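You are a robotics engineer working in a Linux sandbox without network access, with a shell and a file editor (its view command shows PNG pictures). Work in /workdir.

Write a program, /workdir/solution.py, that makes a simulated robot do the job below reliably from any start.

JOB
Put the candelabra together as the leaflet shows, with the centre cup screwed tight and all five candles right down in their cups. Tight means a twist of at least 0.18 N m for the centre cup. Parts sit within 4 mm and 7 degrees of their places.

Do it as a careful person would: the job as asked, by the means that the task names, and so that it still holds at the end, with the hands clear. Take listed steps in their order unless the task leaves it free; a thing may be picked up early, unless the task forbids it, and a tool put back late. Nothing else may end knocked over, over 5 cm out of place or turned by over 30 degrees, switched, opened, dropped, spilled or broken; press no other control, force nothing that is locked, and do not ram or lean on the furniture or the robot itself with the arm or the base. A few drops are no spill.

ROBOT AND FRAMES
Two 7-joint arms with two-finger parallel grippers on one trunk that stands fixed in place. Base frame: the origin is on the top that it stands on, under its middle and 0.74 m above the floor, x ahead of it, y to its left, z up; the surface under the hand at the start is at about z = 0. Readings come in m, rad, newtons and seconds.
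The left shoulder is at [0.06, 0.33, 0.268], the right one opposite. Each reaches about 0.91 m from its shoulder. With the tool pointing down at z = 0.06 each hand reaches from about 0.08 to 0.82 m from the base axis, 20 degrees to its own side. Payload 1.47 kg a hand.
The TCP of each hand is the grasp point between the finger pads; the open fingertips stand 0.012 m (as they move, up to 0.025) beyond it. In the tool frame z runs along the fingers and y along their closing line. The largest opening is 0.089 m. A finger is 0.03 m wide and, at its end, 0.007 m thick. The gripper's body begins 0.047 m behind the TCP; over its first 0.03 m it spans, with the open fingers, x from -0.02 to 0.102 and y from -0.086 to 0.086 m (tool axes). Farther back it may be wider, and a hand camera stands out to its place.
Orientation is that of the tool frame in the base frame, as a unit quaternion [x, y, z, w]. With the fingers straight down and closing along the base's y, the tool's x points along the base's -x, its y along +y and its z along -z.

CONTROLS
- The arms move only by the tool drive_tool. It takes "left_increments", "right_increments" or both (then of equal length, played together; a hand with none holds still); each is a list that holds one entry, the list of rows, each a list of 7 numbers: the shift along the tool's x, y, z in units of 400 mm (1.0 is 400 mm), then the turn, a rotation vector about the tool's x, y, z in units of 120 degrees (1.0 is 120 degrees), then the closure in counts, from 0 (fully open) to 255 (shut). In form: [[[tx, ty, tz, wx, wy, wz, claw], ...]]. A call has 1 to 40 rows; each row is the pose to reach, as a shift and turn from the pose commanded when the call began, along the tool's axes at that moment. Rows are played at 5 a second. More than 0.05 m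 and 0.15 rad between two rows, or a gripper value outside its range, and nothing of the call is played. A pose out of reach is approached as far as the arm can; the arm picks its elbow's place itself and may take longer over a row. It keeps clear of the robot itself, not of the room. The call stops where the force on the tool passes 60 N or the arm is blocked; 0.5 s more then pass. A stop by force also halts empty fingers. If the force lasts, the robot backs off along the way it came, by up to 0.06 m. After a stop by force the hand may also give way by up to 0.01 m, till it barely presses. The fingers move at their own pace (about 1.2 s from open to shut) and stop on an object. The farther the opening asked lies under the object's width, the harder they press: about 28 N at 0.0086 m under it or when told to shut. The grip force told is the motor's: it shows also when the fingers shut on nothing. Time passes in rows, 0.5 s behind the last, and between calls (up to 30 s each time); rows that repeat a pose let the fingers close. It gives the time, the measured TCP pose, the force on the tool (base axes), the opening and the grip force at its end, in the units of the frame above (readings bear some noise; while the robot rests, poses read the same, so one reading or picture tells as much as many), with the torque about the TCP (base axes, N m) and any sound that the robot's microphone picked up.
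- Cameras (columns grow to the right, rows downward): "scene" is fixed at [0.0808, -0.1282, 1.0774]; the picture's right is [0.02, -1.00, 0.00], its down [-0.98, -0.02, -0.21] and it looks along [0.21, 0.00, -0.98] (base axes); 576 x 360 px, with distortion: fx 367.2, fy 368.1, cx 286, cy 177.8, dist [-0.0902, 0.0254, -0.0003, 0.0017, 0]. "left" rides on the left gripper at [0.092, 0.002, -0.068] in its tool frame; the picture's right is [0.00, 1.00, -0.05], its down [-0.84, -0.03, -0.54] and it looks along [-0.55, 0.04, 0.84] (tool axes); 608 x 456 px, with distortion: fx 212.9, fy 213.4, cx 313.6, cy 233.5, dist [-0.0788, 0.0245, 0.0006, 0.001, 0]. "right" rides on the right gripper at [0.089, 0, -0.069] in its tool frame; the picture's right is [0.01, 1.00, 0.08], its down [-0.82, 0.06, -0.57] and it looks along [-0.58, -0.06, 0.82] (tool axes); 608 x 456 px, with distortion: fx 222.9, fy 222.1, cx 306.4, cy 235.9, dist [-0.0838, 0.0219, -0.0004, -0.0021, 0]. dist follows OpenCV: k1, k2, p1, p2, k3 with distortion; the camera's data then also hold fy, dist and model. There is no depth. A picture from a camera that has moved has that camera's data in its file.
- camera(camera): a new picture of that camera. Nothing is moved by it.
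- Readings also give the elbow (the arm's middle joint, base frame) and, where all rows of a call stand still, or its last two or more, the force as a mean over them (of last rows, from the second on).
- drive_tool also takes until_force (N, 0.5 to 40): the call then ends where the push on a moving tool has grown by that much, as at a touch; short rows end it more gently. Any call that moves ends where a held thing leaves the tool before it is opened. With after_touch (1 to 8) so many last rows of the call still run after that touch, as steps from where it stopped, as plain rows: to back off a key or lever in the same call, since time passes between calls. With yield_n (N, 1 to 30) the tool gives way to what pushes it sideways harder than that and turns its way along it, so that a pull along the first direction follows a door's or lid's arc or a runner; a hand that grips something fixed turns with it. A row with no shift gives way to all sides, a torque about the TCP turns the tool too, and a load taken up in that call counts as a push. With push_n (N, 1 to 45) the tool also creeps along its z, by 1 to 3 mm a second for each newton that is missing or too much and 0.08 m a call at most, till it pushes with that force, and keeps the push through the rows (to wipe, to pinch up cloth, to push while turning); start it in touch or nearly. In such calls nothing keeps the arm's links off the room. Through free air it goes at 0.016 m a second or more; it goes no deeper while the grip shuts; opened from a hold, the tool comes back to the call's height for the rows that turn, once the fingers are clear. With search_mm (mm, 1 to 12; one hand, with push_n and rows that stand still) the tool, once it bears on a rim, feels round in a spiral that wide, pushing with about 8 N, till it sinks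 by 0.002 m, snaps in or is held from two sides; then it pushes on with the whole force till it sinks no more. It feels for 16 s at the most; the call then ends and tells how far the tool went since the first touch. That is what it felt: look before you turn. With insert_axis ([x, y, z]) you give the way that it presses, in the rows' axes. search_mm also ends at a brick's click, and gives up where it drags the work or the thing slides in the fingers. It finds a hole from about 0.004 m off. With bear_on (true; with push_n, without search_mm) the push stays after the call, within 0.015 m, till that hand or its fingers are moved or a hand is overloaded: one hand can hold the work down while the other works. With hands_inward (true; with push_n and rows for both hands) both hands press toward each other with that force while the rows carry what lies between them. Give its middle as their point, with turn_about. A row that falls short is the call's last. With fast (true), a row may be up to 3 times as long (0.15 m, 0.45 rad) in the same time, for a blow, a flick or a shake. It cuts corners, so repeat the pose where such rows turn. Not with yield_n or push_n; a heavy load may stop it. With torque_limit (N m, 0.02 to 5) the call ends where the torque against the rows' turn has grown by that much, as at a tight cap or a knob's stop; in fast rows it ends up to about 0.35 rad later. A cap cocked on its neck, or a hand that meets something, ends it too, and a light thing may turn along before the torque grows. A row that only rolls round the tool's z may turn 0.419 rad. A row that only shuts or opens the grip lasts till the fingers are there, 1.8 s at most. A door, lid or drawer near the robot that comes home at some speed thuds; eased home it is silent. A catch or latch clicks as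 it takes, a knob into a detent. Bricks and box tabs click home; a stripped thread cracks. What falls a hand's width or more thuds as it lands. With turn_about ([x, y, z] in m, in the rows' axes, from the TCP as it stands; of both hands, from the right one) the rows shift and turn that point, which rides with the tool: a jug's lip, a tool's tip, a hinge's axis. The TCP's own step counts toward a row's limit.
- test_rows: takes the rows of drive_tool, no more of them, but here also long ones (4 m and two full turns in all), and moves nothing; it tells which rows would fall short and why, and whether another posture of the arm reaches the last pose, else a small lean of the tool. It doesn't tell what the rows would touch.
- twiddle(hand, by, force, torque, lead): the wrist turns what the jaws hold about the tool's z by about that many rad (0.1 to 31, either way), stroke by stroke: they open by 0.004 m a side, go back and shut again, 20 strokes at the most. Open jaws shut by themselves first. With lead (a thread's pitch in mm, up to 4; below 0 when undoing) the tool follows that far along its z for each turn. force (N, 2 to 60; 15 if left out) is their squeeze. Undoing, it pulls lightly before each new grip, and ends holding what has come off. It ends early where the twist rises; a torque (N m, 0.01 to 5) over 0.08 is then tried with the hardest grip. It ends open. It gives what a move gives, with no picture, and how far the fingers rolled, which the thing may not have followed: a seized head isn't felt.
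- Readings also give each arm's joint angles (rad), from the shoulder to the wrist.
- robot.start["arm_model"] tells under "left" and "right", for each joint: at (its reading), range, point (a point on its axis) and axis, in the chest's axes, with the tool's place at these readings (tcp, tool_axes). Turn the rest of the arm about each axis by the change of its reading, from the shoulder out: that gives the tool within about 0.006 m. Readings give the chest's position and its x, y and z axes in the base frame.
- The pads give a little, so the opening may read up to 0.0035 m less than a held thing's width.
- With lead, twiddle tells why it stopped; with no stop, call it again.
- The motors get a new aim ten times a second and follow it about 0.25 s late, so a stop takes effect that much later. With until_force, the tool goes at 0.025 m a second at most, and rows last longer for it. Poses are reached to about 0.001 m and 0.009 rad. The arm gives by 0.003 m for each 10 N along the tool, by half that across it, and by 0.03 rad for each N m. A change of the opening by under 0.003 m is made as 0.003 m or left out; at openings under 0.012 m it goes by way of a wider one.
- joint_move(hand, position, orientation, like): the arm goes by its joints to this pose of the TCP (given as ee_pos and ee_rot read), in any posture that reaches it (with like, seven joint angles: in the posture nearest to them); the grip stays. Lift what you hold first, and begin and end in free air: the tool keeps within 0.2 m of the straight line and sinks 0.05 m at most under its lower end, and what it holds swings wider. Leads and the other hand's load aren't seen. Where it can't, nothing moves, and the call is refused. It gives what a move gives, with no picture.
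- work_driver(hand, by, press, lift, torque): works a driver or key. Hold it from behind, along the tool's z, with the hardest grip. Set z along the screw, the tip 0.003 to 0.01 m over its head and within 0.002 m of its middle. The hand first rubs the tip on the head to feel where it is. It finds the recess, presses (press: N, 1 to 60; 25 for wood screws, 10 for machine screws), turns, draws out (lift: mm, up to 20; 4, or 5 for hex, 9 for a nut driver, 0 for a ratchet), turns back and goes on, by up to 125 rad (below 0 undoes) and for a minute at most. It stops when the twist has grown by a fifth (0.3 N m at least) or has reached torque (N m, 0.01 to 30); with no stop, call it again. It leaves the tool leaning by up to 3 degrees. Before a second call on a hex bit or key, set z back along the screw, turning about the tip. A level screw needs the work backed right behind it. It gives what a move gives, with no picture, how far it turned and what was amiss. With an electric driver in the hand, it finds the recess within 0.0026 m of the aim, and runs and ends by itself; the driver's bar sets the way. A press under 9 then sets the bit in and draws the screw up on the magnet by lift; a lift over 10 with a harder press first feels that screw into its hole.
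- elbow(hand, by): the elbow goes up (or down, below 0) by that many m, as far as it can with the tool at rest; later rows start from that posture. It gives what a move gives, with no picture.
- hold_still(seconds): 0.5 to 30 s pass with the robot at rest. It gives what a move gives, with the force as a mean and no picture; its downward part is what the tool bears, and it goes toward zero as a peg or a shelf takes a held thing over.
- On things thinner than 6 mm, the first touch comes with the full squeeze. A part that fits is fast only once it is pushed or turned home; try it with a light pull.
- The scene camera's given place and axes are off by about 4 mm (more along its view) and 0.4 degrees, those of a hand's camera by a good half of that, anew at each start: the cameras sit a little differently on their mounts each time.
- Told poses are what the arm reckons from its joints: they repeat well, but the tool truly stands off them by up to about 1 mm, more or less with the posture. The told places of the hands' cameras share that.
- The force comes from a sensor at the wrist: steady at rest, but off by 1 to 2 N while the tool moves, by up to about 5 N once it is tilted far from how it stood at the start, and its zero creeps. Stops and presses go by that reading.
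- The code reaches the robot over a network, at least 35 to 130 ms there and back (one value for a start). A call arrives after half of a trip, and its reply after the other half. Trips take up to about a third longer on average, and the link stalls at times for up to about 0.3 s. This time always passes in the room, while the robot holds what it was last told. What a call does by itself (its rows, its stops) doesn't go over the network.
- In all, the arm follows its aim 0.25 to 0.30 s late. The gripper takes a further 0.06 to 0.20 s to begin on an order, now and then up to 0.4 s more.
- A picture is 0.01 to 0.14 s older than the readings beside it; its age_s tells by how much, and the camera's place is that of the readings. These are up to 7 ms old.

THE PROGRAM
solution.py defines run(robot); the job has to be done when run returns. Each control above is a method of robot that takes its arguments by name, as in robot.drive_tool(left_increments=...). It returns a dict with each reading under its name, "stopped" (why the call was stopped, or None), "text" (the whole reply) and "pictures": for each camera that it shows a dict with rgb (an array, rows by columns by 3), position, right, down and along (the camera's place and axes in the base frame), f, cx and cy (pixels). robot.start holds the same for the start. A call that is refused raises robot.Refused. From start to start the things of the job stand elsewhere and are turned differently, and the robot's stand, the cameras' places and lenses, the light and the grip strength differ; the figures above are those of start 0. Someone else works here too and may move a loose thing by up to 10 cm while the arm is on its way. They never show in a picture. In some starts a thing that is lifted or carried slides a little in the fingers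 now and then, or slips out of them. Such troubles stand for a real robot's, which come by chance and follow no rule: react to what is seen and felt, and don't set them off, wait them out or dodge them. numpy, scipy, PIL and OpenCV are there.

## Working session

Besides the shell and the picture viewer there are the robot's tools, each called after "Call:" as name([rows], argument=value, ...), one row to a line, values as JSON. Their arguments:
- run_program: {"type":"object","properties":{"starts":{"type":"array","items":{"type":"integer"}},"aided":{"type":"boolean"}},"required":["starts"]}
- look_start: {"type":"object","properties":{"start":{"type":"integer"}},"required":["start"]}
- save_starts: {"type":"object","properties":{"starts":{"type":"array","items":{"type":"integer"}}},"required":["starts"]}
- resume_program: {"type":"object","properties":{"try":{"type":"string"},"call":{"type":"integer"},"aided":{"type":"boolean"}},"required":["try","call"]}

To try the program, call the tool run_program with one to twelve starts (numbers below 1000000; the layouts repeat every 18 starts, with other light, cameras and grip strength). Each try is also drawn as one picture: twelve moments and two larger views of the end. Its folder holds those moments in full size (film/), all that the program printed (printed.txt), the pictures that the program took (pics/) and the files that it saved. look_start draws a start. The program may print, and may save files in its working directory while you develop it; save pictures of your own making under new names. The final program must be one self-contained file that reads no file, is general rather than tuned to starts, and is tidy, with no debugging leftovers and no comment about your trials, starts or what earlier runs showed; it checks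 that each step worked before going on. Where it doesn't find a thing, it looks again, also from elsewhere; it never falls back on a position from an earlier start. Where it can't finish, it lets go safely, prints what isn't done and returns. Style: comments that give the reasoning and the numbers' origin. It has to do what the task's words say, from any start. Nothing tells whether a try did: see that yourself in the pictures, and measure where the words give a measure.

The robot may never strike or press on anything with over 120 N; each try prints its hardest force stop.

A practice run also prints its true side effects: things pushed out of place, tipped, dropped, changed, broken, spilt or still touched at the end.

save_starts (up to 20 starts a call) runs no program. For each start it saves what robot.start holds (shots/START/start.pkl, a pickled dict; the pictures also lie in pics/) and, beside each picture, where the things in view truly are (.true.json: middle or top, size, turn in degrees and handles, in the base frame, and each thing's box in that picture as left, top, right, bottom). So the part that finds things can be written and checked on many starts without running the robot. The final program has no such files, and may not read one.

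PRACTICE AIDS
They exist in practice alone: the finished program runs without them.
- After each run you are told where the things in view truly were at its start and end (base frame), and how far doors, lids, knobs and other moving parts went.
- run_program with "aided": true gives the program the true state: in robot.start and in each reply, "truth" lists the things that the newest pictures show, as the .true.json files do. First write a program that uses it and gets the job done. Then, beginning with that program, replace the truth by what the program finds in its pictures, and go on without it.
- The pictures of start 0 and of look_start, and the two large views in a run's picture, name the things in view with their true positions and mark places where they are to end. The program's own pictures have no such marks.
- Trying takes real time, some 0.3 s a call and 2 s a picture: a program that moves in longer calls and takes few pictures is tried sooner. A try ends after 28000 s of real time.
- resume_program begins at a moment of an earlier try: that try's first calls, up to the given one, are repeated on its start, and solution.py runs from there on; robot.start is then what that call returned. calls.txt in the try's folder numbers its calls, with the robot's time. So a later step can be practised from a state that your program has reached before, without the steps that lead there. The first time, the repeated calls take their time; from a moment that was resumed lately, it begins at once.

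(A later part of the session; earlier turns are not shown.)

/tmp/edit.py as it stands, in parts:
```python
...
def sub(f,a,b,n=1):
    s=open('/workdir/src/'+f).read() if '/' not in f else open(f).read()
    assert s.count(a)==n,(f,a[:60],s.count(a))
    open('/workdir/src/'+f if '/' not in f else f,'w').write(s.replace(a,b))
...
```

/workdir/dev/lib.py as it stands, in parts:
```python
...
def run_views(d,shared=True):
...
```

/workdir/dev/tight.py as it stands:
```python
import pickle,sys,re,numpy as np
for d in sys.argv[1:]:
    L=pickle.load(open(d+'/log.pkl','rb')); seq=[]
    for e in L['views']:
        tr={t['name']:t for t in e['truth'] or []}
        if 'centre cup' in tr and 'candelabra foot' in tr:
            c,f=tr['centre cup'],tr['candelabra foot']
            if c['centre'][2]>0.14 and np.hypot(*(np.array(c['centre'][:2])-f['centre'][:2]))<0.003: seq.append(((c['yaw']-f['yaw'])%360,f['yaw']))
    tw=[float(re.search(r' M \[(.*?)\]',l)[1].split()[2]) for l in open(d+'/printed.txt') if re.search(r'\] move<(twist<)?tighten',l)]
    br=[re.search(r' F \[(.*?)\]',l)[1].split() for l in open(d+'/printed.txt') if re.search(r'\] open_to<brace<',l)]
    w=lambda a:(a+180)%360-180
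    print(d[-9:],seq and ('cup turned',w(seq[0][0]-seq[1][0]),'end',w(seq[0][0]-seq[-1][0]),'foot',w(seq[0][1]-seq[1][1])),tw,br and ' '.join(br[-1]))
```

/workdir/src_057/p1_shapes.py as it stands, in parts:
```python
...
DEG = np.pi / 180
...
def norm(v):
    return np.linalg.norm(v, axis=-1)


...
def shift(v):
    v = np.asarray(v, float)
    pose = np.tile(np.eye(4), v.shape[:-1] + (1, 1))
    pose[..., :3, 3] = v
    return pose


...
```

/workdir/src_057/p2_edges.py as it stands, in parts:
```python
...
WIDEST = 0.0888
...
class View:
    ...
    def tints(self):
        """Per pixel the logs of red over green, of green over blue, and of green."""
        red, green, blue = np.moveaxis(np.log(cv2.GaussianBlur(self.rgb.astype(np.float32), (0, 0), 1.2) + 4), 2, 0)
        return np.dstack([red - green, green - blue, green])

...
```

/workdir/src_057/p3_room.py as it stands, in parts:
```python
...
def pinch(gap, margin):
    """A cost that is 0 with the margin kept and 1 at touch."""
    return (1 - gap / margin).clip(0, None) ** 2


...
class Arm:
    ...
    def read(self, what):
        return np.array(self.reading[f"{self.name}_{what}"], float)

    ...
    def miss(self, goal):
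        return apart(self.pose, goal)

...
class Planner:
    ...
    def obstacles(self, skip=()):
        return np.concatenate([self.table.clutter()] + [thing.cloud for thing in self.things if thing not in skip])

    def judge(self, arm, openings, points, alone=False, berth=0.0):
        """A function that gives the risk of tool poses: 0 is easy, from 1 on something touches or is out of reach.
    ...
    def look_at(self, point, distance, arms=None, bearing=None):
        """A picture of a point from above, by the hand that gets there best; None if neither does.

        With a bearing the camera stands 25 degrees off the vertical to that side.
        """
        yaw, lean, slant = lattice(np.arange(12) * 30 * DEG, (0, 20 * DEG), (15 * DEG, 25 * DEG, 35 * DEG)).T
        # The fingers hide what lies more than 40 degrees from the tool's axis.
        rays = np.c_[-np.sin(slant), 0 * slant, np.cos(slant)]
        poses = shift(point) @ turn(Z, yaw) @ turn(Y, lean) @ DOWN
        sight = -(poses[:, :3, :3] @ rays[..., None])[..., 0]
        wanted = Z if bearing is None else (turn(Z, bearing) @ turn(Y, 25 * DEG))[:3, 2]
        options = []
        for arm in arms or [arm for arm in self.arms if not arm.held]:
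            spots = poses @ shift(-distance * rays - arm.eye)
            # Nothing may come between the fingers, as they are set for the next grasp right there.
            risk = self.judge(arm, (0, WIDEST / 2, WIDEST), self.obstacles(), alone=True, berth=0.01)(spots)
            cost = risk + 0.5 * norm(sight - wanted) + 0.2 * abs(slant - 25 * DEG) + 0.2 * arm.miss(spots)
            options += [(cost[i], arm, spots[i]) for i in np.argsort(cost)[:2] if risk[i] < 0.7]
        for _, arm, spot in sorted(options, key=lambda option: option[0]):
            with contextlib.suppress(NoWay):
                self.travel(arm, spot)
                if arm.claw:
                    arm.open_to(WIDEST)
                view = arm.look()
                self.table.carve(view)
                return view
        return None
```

```bash
cd /workdir && cat src/p6_handle.py src/p7_job.py
```

```text
# ---------------------------------------------------------------------------
# Handling the parts
# ---------------------------------------------------------------------------

PLAY = 0.02  # the jaws open that much wider than the part
HOVER = 0.06  # the hand takes a last look from that far off
BARRED = 9.0  # the cost of what can't be done
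STOPOVER = 0.6  # the cost of setting a part down on its way, where a hand can take it afresh
# Let go like this, a pan falls the right way up, and a branch, which tips at 151 degrees, onto its side.
ON_EDGE = {PAN: turn(X, 77 * DEG), LONG: turn(X, 140 * DEG), SHORT: turn(X, 140 * DEG)}
# Lifted by a socket, a branch would pry the jaws open. Raised no more than this, its far end stays on the table.
DRAGGED = shift(0.012 * Z)


class Grasp:
    """A hold across a round stretch of a part, with the tool at a slant to that stretch's axis, the frame's z."""

    def __init__(self, slant, sides, frame, width, floor, bite=6 * MM):
        tool, ahead = turn(Y, slant) @ DOWN, -1 if slant > 0 else 1
        corner = carry(tool, np.array([ahead * 0.015, 0, fingertip(width)]))  # the lowest one of the pads
        # The nearer the slant is to 45 degrees, the more that corner alone touches the part, so it goes on the axis.
        past = np.clip(-bite / np.tan(1.99 * abs(slant) + 1e-6), -0.015, 0.015)
        self.tool, self.width = frame @ shift((ahead * past, 0, floor) - corner) @ tool, width
        self.slant = abs(slant)
        self.spins = turn(Z, np.arange(sides) * 2 * np.pi / sides)  # the part offers this hold from so many sides


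def grasps(shape, sides, *holds):
    """The holds at all slants at which the hand's body and camera stay clear of the part."""
    slants = np.array([0, 12, -12, 22, -22, 32, -32, 41, -41, 52, 62, -62, 90, -90]) * DEG
    return [grasp for grasp in (Grasp(slant, sides, *hold) for hold in holds for slant in slants)
            if box_gap(carry(inv(grasp.tool), shape.cloud), hand_boxes(grasp.width)[6:]).min() > 3 * MM]


# Each hold gives its frame, its width, and the height in that frame down to which the fingers reach: just clear of the
# table, of a collar or bow, or of the candles next door.
GRASPS = {LONG: grasps(LONG, 2, (UPRIGHT, 0.032, 0.003), (INVERTED, 0.032, -0.016)),
          SHORT: grasps(SHORT, 2, (UPRIGHT, 0.032, 0.003), (INVERTED, 0.032, -0.016)),
          BEAD: grasps(BEAD, 16, (UPRIGHT, 0.037, 0.003)),
          PAN: grasps(PAN, 16, (UPRIGHT, 0.055, 0.002), (INVERTED, 0.055, -0.009, 2 * MM)),  # its rim is only 6 mm high
          CUP: grasps(CUP, 16, (UPRIGHT, 0.0285, 0.028), (INVERTED, 0.034, -0.028)),
          CANDLE: grasps(CANDLE, 16, (UPRIGHT, 0.021, 0.058), (INVERTED, 0.021, -0.04))}


def socket_grasps(shape, rolls):
    arm, floor = {LONG: (0.115, 0.022), SHORT: (0.085, 0.029)}[shape]
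    frames = [shift(x * X) @ turn(Z, roll * DEG) for x, roll in lattice((-arm, arm), rolls)]
    return grasps(shape, 1, *((frame, 0.028, floor) for frame in frames))


# With the jaws closing along a branch, a fallen one can be rolled back up.
BY_SOCKET = {shape: socket_grasps(shape, (-90, 90)) for shape in BRANCHES}
BRACES = [grasp for grasp in socket_grasps(LONG, range(0, 360, 30)) if 20 * DEG < grasp.slant < 70 * DEG]
COLLAR = Grasp(0, 16, UPRIGHT, 0.034, 0.0155)  # where the pads have most leverage on the centre cup
POKES = [Grasp(slant * DEG, 12, UPRIGHT, 0, 0.003) for slant in (0, 20, -20, 40, -30)]  # shut fingers, to push with

# The start and the goal are poses of the part, turned about its axis to suit the hand.
# It is either fitted to its seat, or carried or dragged to a spot on the table.
Move = collections.namedtuple("Move", "cost arm grasp start goal kind", defaults=[None] * 5)


class Seat:
    """Where a part belongs on another, and how far above that place it comes free."""

    def __init__(self, part, base, offset, depth):
        self.part, self.base, self.offset, self.depth = part, base, offset, depth

    @property
    def pose(self):
        return self.base.pose @ self.offset

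    @property
    def aligned(self):
        """Its pose, turned about the upright as the part now is."""
        return self.pose @ turn(Z, heading((inv(self.pose) @ self.part.pose)[:3, 0]))

    @property
    def grips(self):
        """Whether the part is a candle stuck in its socket: pulling at it would lift the whole stand."""
        return self.part.shape is CANDLE and norm(place(self.part.pose) - place(self.pose)) < self.depth - 5 * MM


class Handler(Lookout):
    """Chooses hand and grasp, picks parts up and sets them down."""

    def __init__(self, robot):
        super().__init__(robot)
        self.mishaps = 0  # in the present step

    def tools(self, grasp, poses):
        """Tool poses that hold a part at these poses, raised if the fingers would graze the table."""
        tools = poses @ grasp.tool
        lowest = carry(tools, lattice((-0.016, 0.016), (-grasp.width / 2, grasp.width / 2), [fingertip(grasp.width)]))
        return shift((self.table.level + 0.002 - lowest[..., 2].min(-1)).clip(0, None)[..., None] * Z) @ tools

    def beside(self, seat):
        """The obstacles for a hand at a seat: all but the post or socket itself."""
        points = self.obstacles([seat.part])
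        return points[norm((points - place(seat.pose))[:, :2]) > 0.021]

    def efforts(self, arm, grasp, poses, points):
        """For each pose of a part: the least cost of holding it there, and that pose turned about its axis to suit."""
        spun_poses = poses[:, None] @ grasp.spins
        tools = self.tools(grasp, spun_poses.reshape(-1, 4, 4))
        # The jaws come from above, and close as level as the part's sides allow.
        cost = BARRED * ((abs(tools[:, 2, 1]) > np.pi / len(grasp.spins)) | (tools[:, 2, 2] > -0.4))
        for way in (0 * Z, -HOVER * tools[:, :3, 2], 2 * HOVER * Z):
            left = cost < TOO_RISKY
            if left.any():
                risk = self.judge(arm, grasp.width + PLAY, points, alone=True)
                cost[left] = np.maximum(cost[left], risk((shift(way) @ tools)[left]))
        cost += np.where(cost < TOO_RISKY, cost ** 3, BARRED)  # a near miss is worse than a stopover
        # Of equally safe grasps, take a plain one near the hand, at an easy distance from the shoulder.
        cost += 0.35 * min(grasp.slant, 0.6) + 0.1 * arm.miss(tools) + abs(tools[:, 2, 1])
        cost += 0.3 * abs(norm((place(tools) - arm.shoulder)[:, :2]) - 0.4)
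        cost += sum(0.4 * pinch(apart(tool, tools), 0.06) for tool in arm.tried)  # so that another gets its turn
        cost = cost.reshape(len(poses), -1)
        return cost.min(1), spun_poses[np.arange(len(poses)), cost.argmin(1)]

    def least_efforts(self, thing, poses, onward=lambda arm, grasp: 0):
        """For each pose of a thing, the least cost of taking it there and going on with that hand and grasp."""
        points, least = self.obstacles([thing]), np.full(len(poses), BARRED)
        for arm, grasp in itertools.product(self.arms, GRASPS[thing.shape]):
            if onward(arm, grasp) < BARRED:
                least = np.minimum(least, self.efforts(arm, grasp, poses, points)[0] + onward(arm, grasp))
        return least

    def takings(self, thing, choice=GRASPS):
        """The ways to take a thing from where it is, the cheapest first."""
        points, moves = self.obstacles([thing]), []
        for arm, grasp in itertools.product(self.arms, choice[thing.shape]):
            (cost,), (start,) = self.efforts(arm, grasp, thing.pose[None], points)
            moves.append(Move(cost, arm, grasp, start))
        return sorted(moves, key=lambda move: move.cost)

    def access(self, thing):
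        return self.takings(thing)[0].cost

    def fitting(self, seat, arm, grasp):
        """The cost of putting a part on its seat with that hand and grasp, and its pose there."""
        # The cup has to be spun about the tool's axis. For the rest, a slight slant adds to the arms' reach;
        # but a slanted arm gives way sideways as it presses, so 22 degrees cost more than a stopover.
        if grasp.slant > 25 * DEG * (seat.part.shape is not CUP):
            return BARRED, None
        (cost,), (pose,) = self.efforts(arm, grasp, seat.pose[None], self.beside(seat))
        return cost + 7 * grasp.slant ** 2, pose

    def reach(self, seat):
        return min(self.fitting(seat, arm, grasp)[0] for arm in self.arms for grasp in GRASPS[seat.part.shape])

    def room(self, thing, poses):
        """How far a thing would be from all else at these poses, seen from above."""
        outlines = carry(poses, thing.shape.cloud[::7])[..., :2]
        return cKDTree(self.obstacles([thing])[:, :2]).query(outlines, distance_upper_bound=0.1)[0].min(1)

    def spots(self, thing, rest):
        """Poses to set a part down at: away from the branches, close by, and best where both hands reach."""
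        shape = thing.shape
        yaws = np.arange(0, 360, 45) if rest is not UPRIGHT else np.arange(0, 180, 22.5 if shape in BRANCHES else 180)
        points = lattice(np.arange(0.1, 0.7, 0.04), span(0.68, 0.04), [0])
        points = points[(self.table.inset(points) > 0.12) & (norm((points - self.foot.middle)[:, :2]) > 0.19)]
        poses = rested(shape, turn(Z, yaws * DEG) @ rest @ shift(-shape.middle), self.table.level)
        poses, points = (shift(points)[:, None] @ poses).reshape(-1, 4, 4), points.repeat(len(yaws), 0)
        room = self.room(thing, poses) - 0.025 * (rest is not UPRIGHT)  # what lies needs more, to roll or topple
        cost = norm(points - 0.3 * X) + 0.3 * norm((points - thing.middle)[:, :2])
        cost += (room < 0.025) - 2 * room.clip(0, 0.06)
        return poses[np.argsort(cost)[:np.clip((room > 0.025).sum(), 1, 16 * len(yaws))]]

    def plan(self, seat, aside):
        """The next move of a part toward its seat, if there is any; with aside, one that leaves it on the table.

        The goals come in stages: 0 is the seat, 1 upright on the table, 2 on its side there, 3 upside down.
        """
        part, shape, points = seat.part, seat.part.shape, self.obstacles([seat.part])
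        if self.reach(seat) >= BARRED:
            raise NoWay(f"neither hand reaches the place of the {shape.name}")

        @cache
        def goals(stage):
            """Their poses on the table, and the cost that remains after each."""
            poses = self.spots(part, (UPRIGHT, ON_EDGE.get(shape, LYING), INVERTED)[stage - 1])
            if stage == 2 and shape in BRANCHES:  # from there it is dragged upright
                return poses, STOPOVER
            remains = self.least_efforts(part, poses, lambda arm, grasp: delivery(stage - 1, arm, grasp)[0])
            return poses, remains + STOPOVER

        @cache
        def delivery(stage, arm, grasp):
            """The cost to the end and the best goal, once the part is held that way."""
            if stage == 0:
                return self.fitting(seat, arm, grasp)
            poses, remains = goals(stage)
            costs, poses = self.efforts(arm, grasp, poses, points)
            return (costs + remains).min(), poses[(costs + remains).argmin()]

        best = Move(BARRED)
        for stage, move in itertools.product(range(aside, 4 if part.pose[2, 2] < -0.5 else 3), self.takings(part)):
            if move.cost + stage * (STOPOVER + 0.4) < best.cost:  # a stopover's two further grasps cost 0.4 at least
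                onward, goal = delivery(stage, move.arm, move.grasp)
                if move.cost + onward < best.cost:
                    best = move._replace(cost=move.cost + onward, goal=goal, kind="carry" if stage else "fit")
        # A standing branch is dragged only if further looks have shown no more room round its hub.
        if not best.arm and shape in BRANCHES and (self.mishaps > 1 or not upright(part)):
            return self.plan_drag(part)
        return best

    def plan_drag(self, branch):
        """A move that stands a branch up by a socket and draws it to where its hub can be had."""
        shape, points, steps = branch.shape, self.obstacles([branch]), lattice(span(0.06, 0.03), span(0.06, 0.03), [0])
        goals = rested(shape, shift(branch.middle + steps) @ turn(Z, heading(branch.pose[:3, 0])), self.table.level)
        remains = self.least_efforts(branch, goals).clip(None, 2) + 5 * norm(steps)
        remains += 3 * pinch(self.room(branch, goals), 0.015)
        # It tips over at about 40 degrees, so from 25 it rocks down onto its feet.
        roll = np.arcsin(branch.pose[2, 1].clip(-1, 1)).clip(-25 * DEG, 25 * DEG)
        goals, best = rested(shape, goals @ turn(X, roll), self.table.level), Move(BARRED)
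        for move in self.takings(branch, BY_SOCKET):
            if move.cost + remains.min() < best.cost:
                costs = self.efforts(move.arm, move.grasp, goals, points)[0] + remains
                way = straight(branch.pose, goals[costs.argmin()], ROW_SHIFT)
                cost = costs.min() + self.efforts(move.arm, move.grasp, DRAGGED @ way, points)[0].max(initial=move.cost)
                if cost < best.cost:
                    best = move._replace(cost=cost, goal=way[-1], kind="drag")
        return best

    def take(self, thing, move):
        """Shut the fingers on a thing, after a last look at it."""
        arm, grasp, shape, thing.pose = move.arm, move.grasp, thing.shape, move.start
        arm.tried.append(self.tools(grasp, move.start))
        arm.open_to(grasp.width + PLAY)
        for _ in range(3):
            self.travel(arm, self.tools(grasp, thing.pose) @ shift(-HOVER * Z))
            before, swing = thing.pose, 0 if round_from_above(thing) else 0.01 / shape.radius
            if track([thing], [arm.look()], self.things, 0.015, swing) < SEEN[shape]:
                thing.pose = before
                raise Trouble(f"the {shape.name} is not where it was")
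            if norm(carry(before, shape.cloud) - thing.cloud).max() < 6 * MM:
                break
        tool = self.tools(grasp, thing.pose)
        if arm.feel(tool, 5) and arm.miss(tool) < 0.015:  # a fingertip on a neighbour's rim may get past with less play
            arm.move(arm.aim @ shift(-4 * MM * Z))
            arm.open_to(grasp.width + PLAY / 3)
            arm.feel(tool, 5, step=1.5 * MM)
        if arm.miss(tool) > 3 * MM:
            raise Trouble(f"the {arm.name} hand met something on its way to the {shape.name}")
        arm.open_to(0)
        # The pads give, so the opening may read up to 3.5 mm under the part's width.
        if not -5 * MM < arm.opening - grasp.width < 3 * MM:
            raise Trouble(f"the {shape.name} is not between the fingers as it should be")
        arm.held, arm.grasp, arm.grip, arm.width = thing, grasp, inv(arm.pose) @ thing.pose, arm.opening
        arm.grip[1, 3] -= carry(arm.grip @ grasp.tool, 0.02 * Z)[1]  # the jaws centre it

    def pick(self, thing, move):
        """Take a thing and lift it. Under a branch or the other arm's shoulder, draw it out sideways first."""
< truncated lines 256-393 >
...each seat, with the earlier ones filled: the cost of getting its part, of reaching it, and its pose."""
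        before, results = [seat.part.pose for seat in self.seats], []
        for seat in self.seats:
            results.append((self.access(seat.part), self.reach(seat), seat.pose))
            seat.part.pose = seat.pose
        for seat, pose in zip(self.seats, before):
            seat.part.pose = pose
        return results

    def prepare(self):
        """Find everything, choose the way of the long branch, stand up what lies and move what it would overhang."""
        self.take_stock()
        self.seats, options = self.lay_out(), []
        for _ in range(2):
            self.foot.pose = self.foot.pose @ turn(Z, np.pi / 2)
            results = self.rehearse()
            # A part that would be hemmed in can be moved beforehand, which caps its cost.
            options.append((sum(min(access, 1) + reach for access, reach, _ in results), results, self.foot.pose))
        _, results, self.foot.pose = min(options, key=lambda option: option[0])
        for seat, (access, _, pose) in zip(self.seats, results):
            if not upright(seat.part) or access > self.access(seat.part) + 0.4:
                self.persist(self.set_aside, Seat(seat.part, self.foot, inv(self.foot.pose) @ pose, seat.depth))

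    def persist(self, step, seat):
        """Repeat a step till it reports success, and look things over after each mishap."""
        self.mishaps, trouble = 0, None
        for arm in self.arms:
            arm.tried = []
        for _ in range(20):
            try:
                if trouble:
                    self.recover(seat)
                trouble = None
                if step(seat):
                    return
            except Trouble as mishap:
                self.mishaps, trouble = self.mishaps + 1, mishap
        raise Hopeless(str(trouble or f"no progress with the {seat.part.shape.name}"))

    def recover(self, seat):
        """Empty the hands, and see where the stand and the part are now."""
        part = seat.part
        self.free_hands()
        self.regain_stand()
        if part in self.built:
            return
        last = part.pose
        if norm((part.middle - place(seat.pose))[:2]) < 0.04 and self.gauge(seat, self.circle_seat(seat)) is not None:
            return
        part.pose = rested(part.shape, last, self.table.level)
        part.pose = self.find_again(part)

    def relocate(self, part, move):
        if move.kind == "carry":
            self.pick(part, move)
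            self.set_down(move.arm, move.goal)
        elif move.kind == "drag":
            self.drag(part, move)
        elif self.mishaps > 1 and not (part.shape is CANDLE and upright(part)):
            self.nudge(part)
        else:  # further looks may show more room round it
            raise NoWay(f"neither hand gets at the {part.shape.name}")
        if move.kind != "carry" or not upright(part):  # it may trail behind, roll or topple
            part.pose = self.find_again(part)

    def set_aside(self, seat):
        self.relocate(seat.part, self.plan(seat, aside=True))
        return upright(seat.part)

    def advance(self, seat):
        """Bring a part one move nearer to its seat. Tells whether it sits there."""
        part = seat.part
        if part in self.built:
            return True
        move = self.plan(seat, aside=False)
        arm = move.arm
        if seat.grips and arm:
            self.take(part, move)
            home = seat.aligned @ inv(arm.grip)
            arm.move(shift(place(part.pose) - place(seat.pose)) @ home)  # if it is cocked, this sets it straight
            down = self.lower(arm, seat, home)
        elif move.kind == "fit":
            self.pick(part, move)
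            down = self.insert(arm, seat, inv(seat.pose) @ move.goal)
        else:
            self.relocate(part, move)
            return False
        if part.shape is CUP:
            self.run_down(arm)
        self.let_go(arm)
        if down:
            self.gauge(seat, [arm.look()])
        if part not in self.built:
            raise Trouble(f"the {part.shape.name} does not sit in its place")
        return True

    def circle_seat(self, seat):
        return self.circle(carry(seat.pose, seat.part.shape.high[2] * Z), [0.2] * 3)

    def gauge(self, seat, views):
        """How far above its seat a part is seen, or None if it isn't there. If it is down, it counts as built in."""
        part = seat.part
        if not self.sight_stand(views):
            raise Trouble("the stand is not where it was")
        guess, mouth = Thing(part.shape, seat.aligned), seat.pose @ shift(seat.depth * Z)
        others = [thing for thing in self.things if thing is not part]
        # A branch has play on the square post. A candle may be cocked in its socket, which takes more than one
        # picture to tell; and its small tip gives its height only once its long sides fit, hence the second round.
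        lean, play = DEG * (part.shape is CANDLE), span(6 * DEG * (part.shape in BRANCHES), 0.75 * DEG)
        for sway in (span(16 * lean * (len(views) > 1), 2 * DEG), [0]):
            guess.pose = guess.pose @ shift((place(seat.pose) - place(guess.pose)) * Z)
            trials = lattice(np.arange(-3 * MM, seat.depth + 4 * MM, MM), sway, sway, play)
            motions = about(place(mouth), turn(trials[:, 1:])) @ shift(trials[:, :1] * guess.pose[:3, 2])
            guess.pose = motions[agreement([guess], views, motions, others, blur=0.8).argmax()] @ guess.pose
            refine([guess], views, [0.1 * MM, 0.1 * MM, MM, lean, lean, 0], others, frame=mouth, reaches=(3, 2, 1.5))
        self.built = [thing for thing in self.built if thing is not part]
        if agreement([guess], views, others=others)[0] < 0.25:
            return None
        part.pose, rise = guess.pose, (place(guess.pose) - place(seat.pose))[2]
        if rise < SEATED and guess.pose[2, 2] > np.cos(7 * DEG):
            part.pose = shift(place(seat.pose) - place(part.pose)) @ part.pose
            self.built.append(part)
        return rise

    def sight_seat(self, arm, seat, above):
        """With the part in the hand, measure both it and its seat in the same pictures, so that their errors cancel."""
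        part, views = arm.held, []
        for side in (-0.03, 0.03):  # from straight above, the part would hide its seat
            with contextlib.suppress(NoWay):
                self.travel(arm, above @ shift(side * Y))
                views.append(arm.look())
        if not views:
            raise NoWay(f"no way to the place of the {part.shape.name}")
        if not self.sight_held(arm, views):
            raise Trouble(f"the {part.shape.name} hangs askew in the {arm.name} hand")
        for view in views:
            view.load = Thing(part.shape, view.tool @ arm.grip)
        self.things.remove(part)
        there = self.sight_stand(views)
        self.things.append(part)
        if not there:
            raise Trouble("the stand is not where it was")
        copies, mouth = [copy.copy(thing) for thing in self.built], carry(seat.pose, seat.depth * Z)
        refine(copies, [view.near(mouth, 0.025) for view in views], [MM, MM, MM, 0, 0, 0], reaches=(3, 2, 1.5))
        return shift(place(copies[0].pose) - place(self.built[0].pose)) @ seat.pose

    def insert(self, arm, seat, spin):
        """Put the held part on its seat. Tells whether it got down; only a candle is left where it sticks."""
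        for swivel in (0, 5 * DEG, -5 * DEG):  # the post may face a little otherwise than it seemed
            above = shift((seat.depth + 0.045) * Z) @ seat.pose @ spin @ arm.grasp.tool
            target = self.sight_seat(arm, seat, above) @ spin @ turn(Z, swivel)
            home = target @ inv(arm.grip)
            self.travel(arm, shift((seat.depth + 0.02) * Z) @ home)
            weight = -arm.read("ft_force")[2]
            down = self.lower(arm, seat, shift(THREAD * (seat.part.shape is CUP) * Z) @ home)
            if down or seat.part.shape is CANDLE and arm.tug() > weight + 2.5:  # five times the sensor's scatter
                return down
            arm.move(shift((place(above) - place(arm.pose))[2] * Z) @ arm.pose)
        raise Trouble(f"the {seat.part.shape.name} does not go on")

    def lower(self, arm, seat, home):
        """Lower the held part onto its seat, feeling round wherever it rests on a rim. Tells whether it got down."""
        def rise():
            return (place(arm.pose) - place(home))[2]

        # From about 13 N on a branch's end the stand would tip. Wringing gets a tight candle in with less.
        wring = 24 * DEG * (seat.part.shape is CANDLE)
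        pushes = (8, 8, 10, 10, 12, 12, 14, 16) if wring else (5, 7, 9, 11, 13)
        arm.feel(shift(-4 * MM * Z) @ home, 3, step=1.5 * MM)
        early = (place(seat.part.pose) - place(seat.pose))[2] - seat.depth
        if early > 3.5 * MM:  # a touch so far above the rim shows that the part has slid down between the pads
            arm.grip = inv(arm.pose) @ shift(-early * Z) @ seat.part.pose
            return False
        for push in pushes:
            before = rise()
            if before < SEATED and not seat.grips:
                break
            arm.press(push, 4.8 if wring else 3, wring)
            stalled = rise() > before - 1.5 * MM
            if stalled and rise() < SEATED:
                break
            if stalled and not seat.grips:
                arm.press(min(push, 8), 0.4, search_mm=3)
                if wring and not seat.grips:  # more pushing on the rim would swivel the candle in the fingers
                    break
        down = rise() < SEATED
        if seat.base.shape is CUP:  # if the cup has followed its candle back, a clockwise stroke draws it tight again
            arm.press(push, 0.8, -wring)
        if wring:
            arm.press(1, 1.6)  # takes the strain off the arm
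        return down

    def run_down(self, arm):
        """Spin the cup down its thread with a light grip."""
        arm.held = None
        arm.open_to(arm.width + 0.01)
        arm.move(plumb(arm, place(self.foot.pose) * (1, 1, 0) + place(arm.pose) * Z))
        # The stud is an M8, of 1.25 mm pitch, and takes a good four turns.
        for _ in range(4):
            if arm.order(self.robot.twiddle, hand=arm.name, by=4 * np.pi, force=15, lead=1.25, torque=0.08):
                return
        raise Trouble("the centre cup turns without end")

    def brace(self, arm):
        """Take hold of the stand by an outer socket, with the other hand at its middle."""
        branch = self.seats[0].part
        tools = branch.pose @ np.array([grasp.tool for grasp in BRACES])
        arm.open_to(BRACES[0].width + PLAY)
        risk = self.judge(arm, arm.opening, self.obstacles([branch]))
        risks = np.maximum(risk(tools), risk(tools @ shift(-HOVER * Z)))
        # Of equally safe holds, take one with the wrist far from the other hand's, and not one that has failed.
        costs = risks - norm(place(tools @ shift(-0.2 * Z)) - carry(self.other(arm).pose, -0.2 * Z))
        costs += BARRED * (risks > 0.7)
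        for _ in range(6):
            index = (costs + sum(0.4 * pinch(apart(tool, tools), 0.15) for tool in arm.tried)).argmin()
            arm.tried.append(tools[index])
            with contextlib.suppress(NoWay):
                self.travel(arm, tools[index] @ shift(-HOVER * Z), yielding=True)
                if arm.feel(tools[index], 5):
                    raise Trouble(f"the {arm.name} hand met something on its way to the {branch.shape.name}")
                arm.open_to(0)
                return
        raise NoWay("no hand can hold the stand")

    def twist(self, arm, tool):
        """One stroke on the cup's collar. Tells the most that the wrist has read, as a mean of three readings."""
        arm.open_to(COLLAR.width + 0.012)
        arm.move(tool @ turn(Z, -18 * DEG))  # the room was checked for the middle of the stroke
        idle, twists, most = arm.read("moment")[2], [], 0
        arm.open_to(0)
        while len(twists) < 12 and most <= TIGHTEST:
            arm.move(arm.aim @ turn(Z, 3 * DEG))  # adds some 0.04 N m
            twists.append(arm.read("moment")[2] - idle)
            most = max(most, sum(twists[-3:]) / 3)
        return most

    def tighten(self, seat):
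        """Twist the cup tight, while the other hand keeps the stand from turning along."""
        options = [(*self.fitting(seat, arm, COLLAR), arm) for arm in self.arms]
        _, pose, arm = min(options, key=lambda option: option[0])
        tool = pose @ COLLAR.tool
        arm.tried.append(tool)
        arm.open_to(COLLAR.width + 0.012)
        self.travel(arm, shift(HOVER * Z) @ tool)
        if arm.feel(tool, 5):
            raise Trouble("the hand met something beside the centre cup")
        self.brace(self.other(arm))
        self.tight = self.twist(arm, tool) > TIGHTEST or self.twist(arm, tool) > TIGHT
        self.let_go(arm)
        self.let_go(self.other(arm))
        if not self.sight_stand([arm.look()]):
            self.regain_stand()
        if not self.tight:
            raise Trouble("the centre cup does not get tight")
        return True

    def inspect(self):
        """Look the candles over once more (they and the cup lock the rest), and closely at what seems amiss."""
        views = self.circle(carry(self.foot.pose, 0.2 * Z), [0.25] * 3)
        for seat in self.seats:
            if seat.part.shape is CANDLE:
                self.gauge(seat, views)
            if seat.part not in self.built:
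                self.gauge(seat, self.circle_seat(seat))

    def work(self):
        self.prepare()
        for _ in range(4):
            for seat in self.seats:
                self.persist(self.advance, seat)
                if seat.part.shape is CUP and not self.tight:
                    self.persist(self.tighten, seat)
            self.inspect()
            if not self.undone():
                return

    def undone(self):
        if not self.seats:
            return ["nothing is put together"]
        loose = [f"a {seat.part.shape.name} is not in its place" for seat in self.seats if seat.part not in self.built]
        return loose + ["the centre cup is not tight"] * (not self.tight)

    def withdraw(self):
        """Leave the hands empty and well clear of the work."""
        with contextlib.suppress(Trouble):
            self.free_hands()
        for arm in self.arms if self.built else ():
            with contextlib.suppress(Trouble):
                self.park(arm, np.array([(*thing.middle, thing.shape.radius) for thing in self.built]))


def run(robot):
    job = Job(robot)
    try:
        job.work()
    except (Trouble, Hopeless) as trouble:
        print("Stopped:", trouble)
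    job.withdraw()
    print("Not done: " + "; ".join(job.undone()) if job.undone() else "The candelabra is put together.")
```

```bash
cd /workdir && cat > /tmp/a.py <<'E'
exec(open('dev/lib.py').read())
d='runs/057_start1044'
V,M,L=run_views(d,shared=False)
ims=[cv2.resize(V[k].rgb,(500,375)) for k in (89,96,98,114,115,110)]
im=np.vstack([np.hstack(ims[:3]),np.hstack(ims[3:])])
cv2.imwrite('view/a.png',im[:,:,::-1])
for k in (89,96,98,114,115,110):
    v=V[k]; print(k,v.cam,np.median(v.tints[v.cloth],0))
E
python3 /tmp/a.py; sed -n 254,400p <(cat src/p6_handle.py src/p7_job.py)
```

```text
89 left [-0.11  0.3   4.2 ]
96 left [-0.11  0.29  4.22]
98 left [-0.11  0.28  4.37]
114 left [-0.11  0.29  4.27]
115 right [-0.08  0.31  4.35]
110 left [-0.13  0.3   4.15]
    def pick(self, thing, move):
        """Take a thing and lift it. Under a branch or the other arm's shoulder, draw it out sideways first."""
        arm = move.arm
        self.take(thing, move)
        risk, low = self.judge(arm, arm.opening, self.obstacles([thing])), shift(0.035 * Z) @ arm.aim
        steps = np.vstack([0 * X, *spun([0.04 * X, 0.08 * X], Z, 12)])
        ways = [shift(np.r_[np.linspace(0, step, 4), np.linspace(step, step + 0.12 * Z, 7)]) @ low for step in steps]
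        costs = np.array([risk(way).max() for way in ways]) + 6 * norm(steps)
        fair = (index for index in np.argsort(costs) if costs[index] < 1 and arm.reaches(ways[index]))
        step = steps[next(fair, costs.argmin())]
        corners = [low, shift(step) @ low] if step.any() else []
        arm.move(*corners, shift(step + HOVER * Z) @ arm.aim)
        arm.tried.append(self.tools(move.grasp, move.goal))

    def drag(self, branch, move):
        arm = move.arm
        self.take(branch, move)
        tool, arm.held = move.goal @ inv(arm.grip), None  # after a mishap it is to be let go, not carried off
        arm.move(DRAGGED @ arm.aim)
        arm.feel(DRAGGED @ tool, 12)
        arm.feel(inv(DRAGGED) @ arm.aim, 3, step=1.5 * MM)
        self.let_go(arm)
        branch.pose = move.goal

    def nudge(self, part):
        """Shift a part that no grasp gets at by 40 mm toward more room: from behind, or a pan by its hole."""
        ways, options = spun(X, Z, 12)[:, 0], []
        goals = shift(0.04 * ways) @ part.pose
        remains = self.least_efforts(part, goals).clip(None, 3) + 3 * pinch(self.room(part, goals), 0.08)
        along, across = ((part.cloud - part.middle) @ axes.T for axes in (ways, np.cross(Z, ways)))
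        behind = (along * (abs(across) < 0.015)).min(0)[:, None] - 0.03  # leaves the fingers some 12 mm off it
        starts = [(behind * ways, self.obstacles())] + [(0 * ways, self.obstacles([part]))] * (part.shape is PAN)
        underside = np.r_[part.middle[:2], part.cloud[:, 2].min()]
        for arm, poke, (offsets, points) in itertools.product(self.arms, POKES, starts):
            costs, spots = self.efforts(arm, poke, shift(underside + offsets), points)
            tools, risk = self.tools(poke, spots), self.judge(arm, 0, self.obstacles([part]), alone=True)
            risks = np.max([risk(shift(0.052 * ways) @ tools @ shift(back * Z)) for back in (0, -HOVER)], 0)
            options += zip(costs + risks + BARRED * (risks > 1) + remains, itertools.repeat(arm), tools, ways)
        cost, arm, tool, way = min(options, key=lambda option: option[0])
        if cost > BARRED:
            raise NoWay(f"neither hand gets at the {part.shape.name}")
        arm.tried.append(tool)
        arm.open_to(0)
        if arm.opening > 3 * MM:
            raise Trouble(f"something is between the fingers of the {arm.name} hand")
        self.travel(arm, tool @ shift(-HOVER * Z))
        arm.feel(tool, 4)
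        if arm.miss(tool) < 0.01:
            arm.feel(shift(0.052 * way) @ arm.aim, 6)
            arm.move(shift(-4 * MM * way) @ arm.aim)
        arm.feel(arm.aim @ shift(-HOVER * Z), 12)
        part.pose = shift(0.04 * way) @ part.pose

    def sight_held(self, arm, views):
        """Measure how the part sits between the pads, where it may have slid or swivelled. Tells whether it is seen."""
        tool, thing = arm.pose, Thing(arm.held.shape, arm.pose @ arm.grip)
        views = [view.carried(tool) for view in views]
        pads, swivel = tool @ shift(0.015 * Z), 3 * DEG * (thing.shape in BRANCHES)
        x, z, pitch, yaw = lattice(span(6 * MM, 1.5 * MM), np.arange(-6, 16, 1.5) * MM, span(8 * DEG, 4 * DEG),
                                   span(2 * swivel, 2 * DEG)).T
        slides = np.c_[x, 0 * x, z]
        motions = pads @ shift(slides) @ turn(Y, pitch) @ turn(Z, yaw) @ inv(pads)
        # From the hand's own camera many mixes of these look alike, so each mm or degree has to add 0.02 to the
        # agreement. Less will do for a slide the way the weight pulls, above all against more than one background.
        doubts = 0.02 * (norm(slides @ tool[:3, :3].T * (1, 1, 0.5 / len(views))) / MM + abs(pitch) / DEG)
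        thing.pose = motions[(agreement([thing], views, motions, blur=1.5) - doubts).argmax()] @ thing.pose
        refine([thing], views, [MM, MM, MM / 2, DEG, DEG, swivel], frame=pads)
        if agreement([thing], views)[0] < SEEN[thing.shape] / 2:
            return False
        arm.grip = inv(tool) @ thing.pose
        return True

    def let_go(self, arm):
        arm.held = None
        arm.open_to(arm.opening + PLAY)
        arm.move(arm.aim @ shift(-0.07 * Z))

    def set_down(self, arm, goal):
        thing = arm.held
        self.travel(arm, shift(0.04 * Z) @ goal @ inv(arm.grip))
        self.sight_held(arm, [arm.look()])
        tool = goal @ inv(arm.grip)
        arm.move(shift(0.02 * Z) @ tool)
        arm.feel(shift(-3 * MM * Z) @ tool, 3, step=1.5 * MM)
        self.let_go(arm)
        thing.pose = goal

    def put_away(self, arm):
        """Set the held part down on any free spot; if there is no way to one, gently on what is below it."""
        thing = arm.held
        for rest in (UPRIGHT, LYING):
            costs, goals = self.efforts(arm, arm.grasp, self.spots(thing, rest), self.obstacles([thing]))
            for index in np.argsort(costs)[:min(4, (costs < BARRED).sum())]:
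                with contextlib.suppress(NoWay):
                    self.set_down(arm, goals[index])
                    return
        arm.feel(rested(thing.shape, thing.pose, self.table.level - 3 * MM) @ inv(arm.grip), 3)
        self.let_go(arm)

    def free_hands(self):
        """Back the hands out of whatever they are at, and set down what they hold."""
        for arm in self.arms:
            low = place(arm.pose)[2] < 0.28
            if low and not arm.held and arm.claw == 255:
                arm.open_to(arm.opening + PLAY)
            if low:
                arm.feel(shift(HOVER * Z) @ arm.aim if arm.held else arm.aim @ shift(-HOVER * Z), 12)
            if arm.held:
                self.put_away(arm)


# ---------------------------------------------------------------------------
# The job
# ---------------------------------------------------------------------------

SEATED = 2.5 * MM  # a part no higher than this is down; the job allows 4 mm, and 7 degrees
THREAD = 5.3 * MM  # the centre cup drops onto its stud till this much is left to screw
# Twists in N m. The job asks for 0.18, and the wrist reads to about 0.03. If the pads hold, the cup gets a good
# reserve, since its candle may work it back by a few degrees.
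TIGHT, TIGHTEST = 0.21, 0.3


class Job(Handler):
    def __init__(self, robot):
        super().__init__(robot)
        self.seats, self.tight = [], False

    def lay_out(self):
        """The seats in the leaflet's order. Candles go from low to high; of like parts, those by the foot go first."""
        nearest = sorted(self.things, key=lambda thing: norm(thing.middle - self.foot.middle))
        (long,), (short,), pans, (bead,), candles, (cup,) = ([t for t in nearest if t.shape is shape] for shape in KIT)
        stack = ((long, 0.095, 0), (bead, 0.111, 0), (short, 0.133, np.pi / 2), (cup, 0.149, 0))
        seats = [Seat(part, self.foot, shift(z * Z) @ turn(Z, yaw), STUD_TOP - z) for part, z, yaw in stack]
        sockets = [(long, -0.115), (long, 0.115), (short, -0.085), (short, 0.085)]
        for parts, z in ((pans, 0.0178), (candles, 0.022)):
            seats += [Seat(part, base, shift([x, 0, z]), 0.042 - z) for part, (base, x) in zip(parts, sockets)]
        return seats + [Seat(candles[4], cup, shift(0.026 * Z), 0.02)]

    def rehearse(self):
        """For each seat, with the earlier ones filled: the cost of getting its part, of reaching it, and its pose."""
        before, results = [seat.part.pose for seat in self.seats], []
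        for seat in self.seats:
            results.append((self.access(seat.part), self.reach(seat), seat.pose))
            seat.part.pose = seat.pose
        for seat, pose in zip(self.seats, before):
            seat.part.pose = pose
        return results
```

View /workdir/view/a.png

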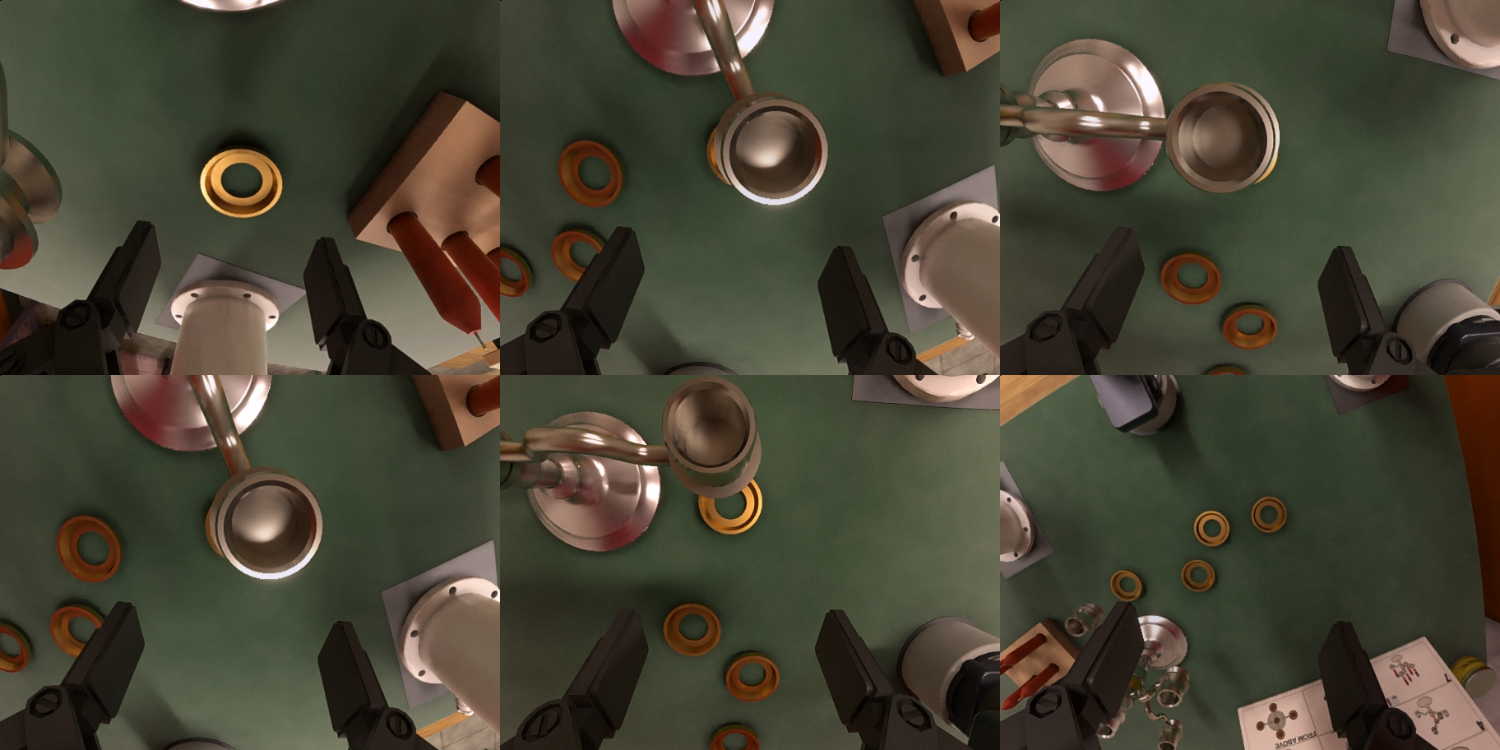

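```bash
cd /workdir && cat > /tmp/e.py <<'E'
exec(open('dev/edit.py').read())
sub('p3_room.py','''        options = []
        for arm in arms or [arm for arm in self.arms if not arm.held]:
            spots = poses @ shift(-distance * rays - arm.eye)
            # Nothing may come between the fingers, as they are set for the next grasp right there.
            risk = self.judge(arm, (0, WIDEST / 2, WIDEST), self.obstacles(), alone=True, berth=0.01)(spots)
            cost = risk + 0.5 * norm(sight - wanted) + 0.2 * abs(slant - 25 * DEG) + 0.2 * arm.miss(spots)
''','''        points, options = self.obstacles(), []
        # Sight lines had best pass clear of things, since a branch's socket can hide a whole part below it.
        gaps = cKDTree(points).query(point + np.arange(0.08, distance, 0.01)[:, None, None] * sight)[0].min(0)
        flaws = 0.5 * norm(sight - wanted) + 0.2 * abs(slant - 25 * DEG) + 0.5 * pinch(gaps, 0.025)
        for arm in arms or [arm for arm in self.arms if not arm.held]:
            spots = poses @ shift(-distance * rays - arm.eye)
            # Nothing may come between the fingers, as they are set for the next grasp right there.
            risk = self.judge(arm, (0, WIDEST / 2, WIDEST), points, alone=True, berth=0.01)(spots)
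            cost = risk + flaws + 0.2 * arm.miss(spots)
''')
E
python3 /tmp/e.py && python3 dev/resume.py runs/057_start1044 18 dev/x_recover.py; cat dev/x_recover.py; dev/troubles.sh runs/057_start* | cut -c1-200; python3 dev/tight.py runs/057_*
```

```text
resume at call 349 recover
def _prepare(self):
    self.recover(next(s for s in self.seats if s.part not in self.built))
Job.prepare = _prepare
== runs/057_start1035: 1 The candelabra is put together.;1 pan is not where it was; | centre carry,centre carry,drip carry,
== runs/057_start1036: 1 The candelabra is put together.; | drip carry,drip carry,candle carry,candle carry,candle carry,
== runs/057_start1037: 1 The candelabra is put together.;1 long is not where it was;1 pan slipped out of left hand; | candle carry,candle carry,
== runs/057_start1039: 1 The candelabra is put together.;1 cup slipped out of right hand; | centre carry,centre carry,centre carry,
== runs/057_start1040: 1 The candelabra is put together.;1 candle does not sit in its place; | centre carry,candle carry,candle carry,candle carry,candle carry,candle carry,
== runs/057_start1041: 1 The candelabra is put together.; | centre carry,
== runs/057_start1042: 1 The candelabra is put together.;1 no free way for left hand; | candle carry,candle carry,candle carry,
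== runs/057_start1043: 1 The candelabra is put together.;1 long is not where it was;1 neither hand gets at cup; | centre carry,centre carry,
== runs/057_start1044: 1 Not done: a pan is not in its place; a drip pan is not in its place; a drip pan is not in its place; a drip pan is not in its place; a candle is not in its place; a candle is 
== runs/057_start1045: 1 The candelabra is put together.;1 long slipped out of left hand;1 neither hand gets at long; | centre carry,centre carry,drip carry,drip carry,nudge branch 0.01],nudge branch 
== runs/057_start1046: 1 The candelabra is put together.;2 no free way for right hand;1 no way to place of pan;1 right arm refused a move; | centre carry,bead carry,short carry,candle carry,
== runs/057_start1047: 1 The candelabra is put together.;2 left arm refused a move;1 long is not where it was;2 neither hand gets at long;2 no free way for left hand;1 no room for left hand;1 no way t
start1035 ('cup turned', 25.0, 'end', 25.0, 'foot', 0.0) [0.0, 0.15, 0.13, 0.06, 0.17, 0.25, 0.27, 0.26, 0.32, 0.33] -0.2 0.4 -0.5
start1036 ('cup turned', 20.0, 'end', 19.0, 'foot', 0.0) [0.02, 0.13, 0.22, 0.24, 0.29, 0.31, 0.31, 0.37] 1.2 0.6 -0.6
start1037 ('cup turned', 23.0, 'end', 22.0, 'foot', 0.0) [0.0, 0.12, 0.18, 0.22, 0.21, 0.24, 0.27, 0.32, 0.34] 0.6 -0.7 0.4
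start1039 ('cup turned', 20.0, 'end', 19.0, 'foot', 0.0) [-0.02, 0.16, 0.18, 0.18, 0.21, 0.26, 0.29, 0.34] -0.1 0.9 -0.5
start1040 ('cup turned', 30.0, 'end', 29.0, 'foot', -1.0) [0.01, 0.14, 0.16, 0.21, 0.22, 0.22, 0.25, 0.26, 0.28, 0.32, 0.4] -1.9 1.9 2.3
start1041 ('cup turned', 30.0, 'end', 30.0, 'foot', 0.0) [0.01, 0.11, 0.16, 0.19, 0.19, 0.23, 0.27, 0.3, 0.33, 0.3, 0.35] 0.1 -1.3 2.
start1042 ('cup turned', 47.0, 'end', 48.0, 'foot', 0.0) [0.0, 0.1, 0.09, 0.14, 0.05, 0.14, 0.17, 0.15, 0.19, 0.22, 0.19, 0.28, 0.27, -0.01, 0.25, 0.31, 0.29, 0.38] -0.2 1. 0.2
start1043 ('cup turned', 18.0, 'end', 18.0, 'foot', -1.0) [0.0, 0.16, 0.19, 0.24, 0.31, 0.32, 0.38] -0.7 -0.4 0.5
start1044 ('cup turned', 24.0, 'end', 24.0, 'foot', 0.0) [0.01, 0.14, 0.17, 0.21, 0.22, 0.22, 0.25, 0.27, 0.28, 0.33, 0.32] -1.9 -1.6 0.3
start1045 ('cup turned', 29.0, 'end', 29.0, 'foot', 0.0) [-0.03, 0.08, 0.13, 0.15, 0.15, 0.21, 0.23, 0.24, 0.27, 0.29, 0.28] -1.7 2. -0.2
start1046 ('cup turned', 24.0, 'end', 24.0, 'foot', 0.0) [0.0, 0.13, 0.13, 0.18, 0.22, 0.22, 0.28, 0.29, 0.33] 0.1 0.3 0.8
start1047 ('cup turned', 43.0, 'end', 44.0, 'foot', 0.0) [-0.03, 0.09, 0.08, 0.14, 0.09, 0.13, 0.19, 0.14, 0.17, 0.18, 0.2, 0.22, 0.28, -0.03, 0.26, 0.34, 0.36] -2.8 -2.5 0.9
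```

Call:
resume_program(try="057_start1044", call=349, aided=true)

```text
start 1044: the program ran to its end; ended at 1656 s after 362 calls; force stops 0; side effects: none; picture: runs/058_start1044/film.png
truly, at the start (base frame, m): long branch middle [0.542, -0.089, 0.021], turned -79.0 degrees; spacer bead middle [0.355, -0.292, 0.011], turned 14.0 degrees; short branch middle [0.596, -0.434, 0.021], turned 168.0 degrees; drip pan middle [0.24, 0.102, 0.005], turned -178.0 degrees; drip pan middle [0.284, -0.046, 0.005], turned 91.0 degrees; drip pan middle [0.232, -0.263, 0.005], turned 28.0 degrees; drip pan middle [0.223, 0.01, 0.005], turned 157.0 degrees; red candle middle [0.269, -0.376, 0.054], turned -132.0 degrees; red candle middle [0.278, -0.436, 0.054], turned -47.0 degrees; red candle middle [0.287, -0.495, 0.054], turned -4.0 degrees; red candle middle [0.333, -0.397, 0.054], turned -71.0 degrees; red candle middle [0.342, -0.456, 0.054], turned -164.0 degrees; centre cup middle [0.399, 0.139, 0.016], turned -124.0 degrees; candelabra foot middle [0.37, -0.183, 0.08], turned -91.0 degrees; leaflet middle [0.684, 0.095, 0.132], turned -91.0 degrees; candle holder block middle [0.307, -0.431, 0.012], turned -81.0 degrees
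truly, at the end (base frame, m): long branch middle [0.371, -0.184, 0.115], turned 0.0 degrees; spacer bead middle [0.371, -0.184, 0.121], turned -131.0 degrees; short branch middle [0.371, -0.183, 0.153], turned -90.0 degrees; drip pan middle [0.371, -0.268, 0.156], turned -91.0 degrees; drip pan middle [0.257, -0.184, 0.118], turned 114.0 degrees; drip pan middle [0.486, -0.183, 0.118], turned -127.0 degrees; drip pan middle [0.372, -0.098, 0.156], turned 134.0 degrees; red candle middle [0.257, -0.186, 0.167], turned -109.0 degrees; red candle middle [0.372, -0.1, 0.205], turned 16.0 degrees; red candle middle [0.372, -0.183, 0.225], turned 108.0 degrees; red candle middle [0.487, -0.182, 0.167], turned -50.0 degrees; red candle middle [0.373, -0.268, 0.205], turned -142.0 degrees; centre cup middle [0.371, -0.184, 0.171], turned -78.0 degrees; candle holder block middle [0.307, -0.431, 0.012], turned -81.0 degrees
                                                                                                                                                                                                                                                                                                                                                                                                                                                                                                                                                                                                                                                                                                                                                                                                                                                                                                                                                                                                                                                                                                                                                                                                                                                                                                                                                                                                                                                                                                                          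                                                                                                                                                                                                                                                                                                                                                                                                                                                                                                                                                                                                                                                                                                                                                                                                                                                                                                                                                                                                                                              
cpu 146 calls 711 views 75
```

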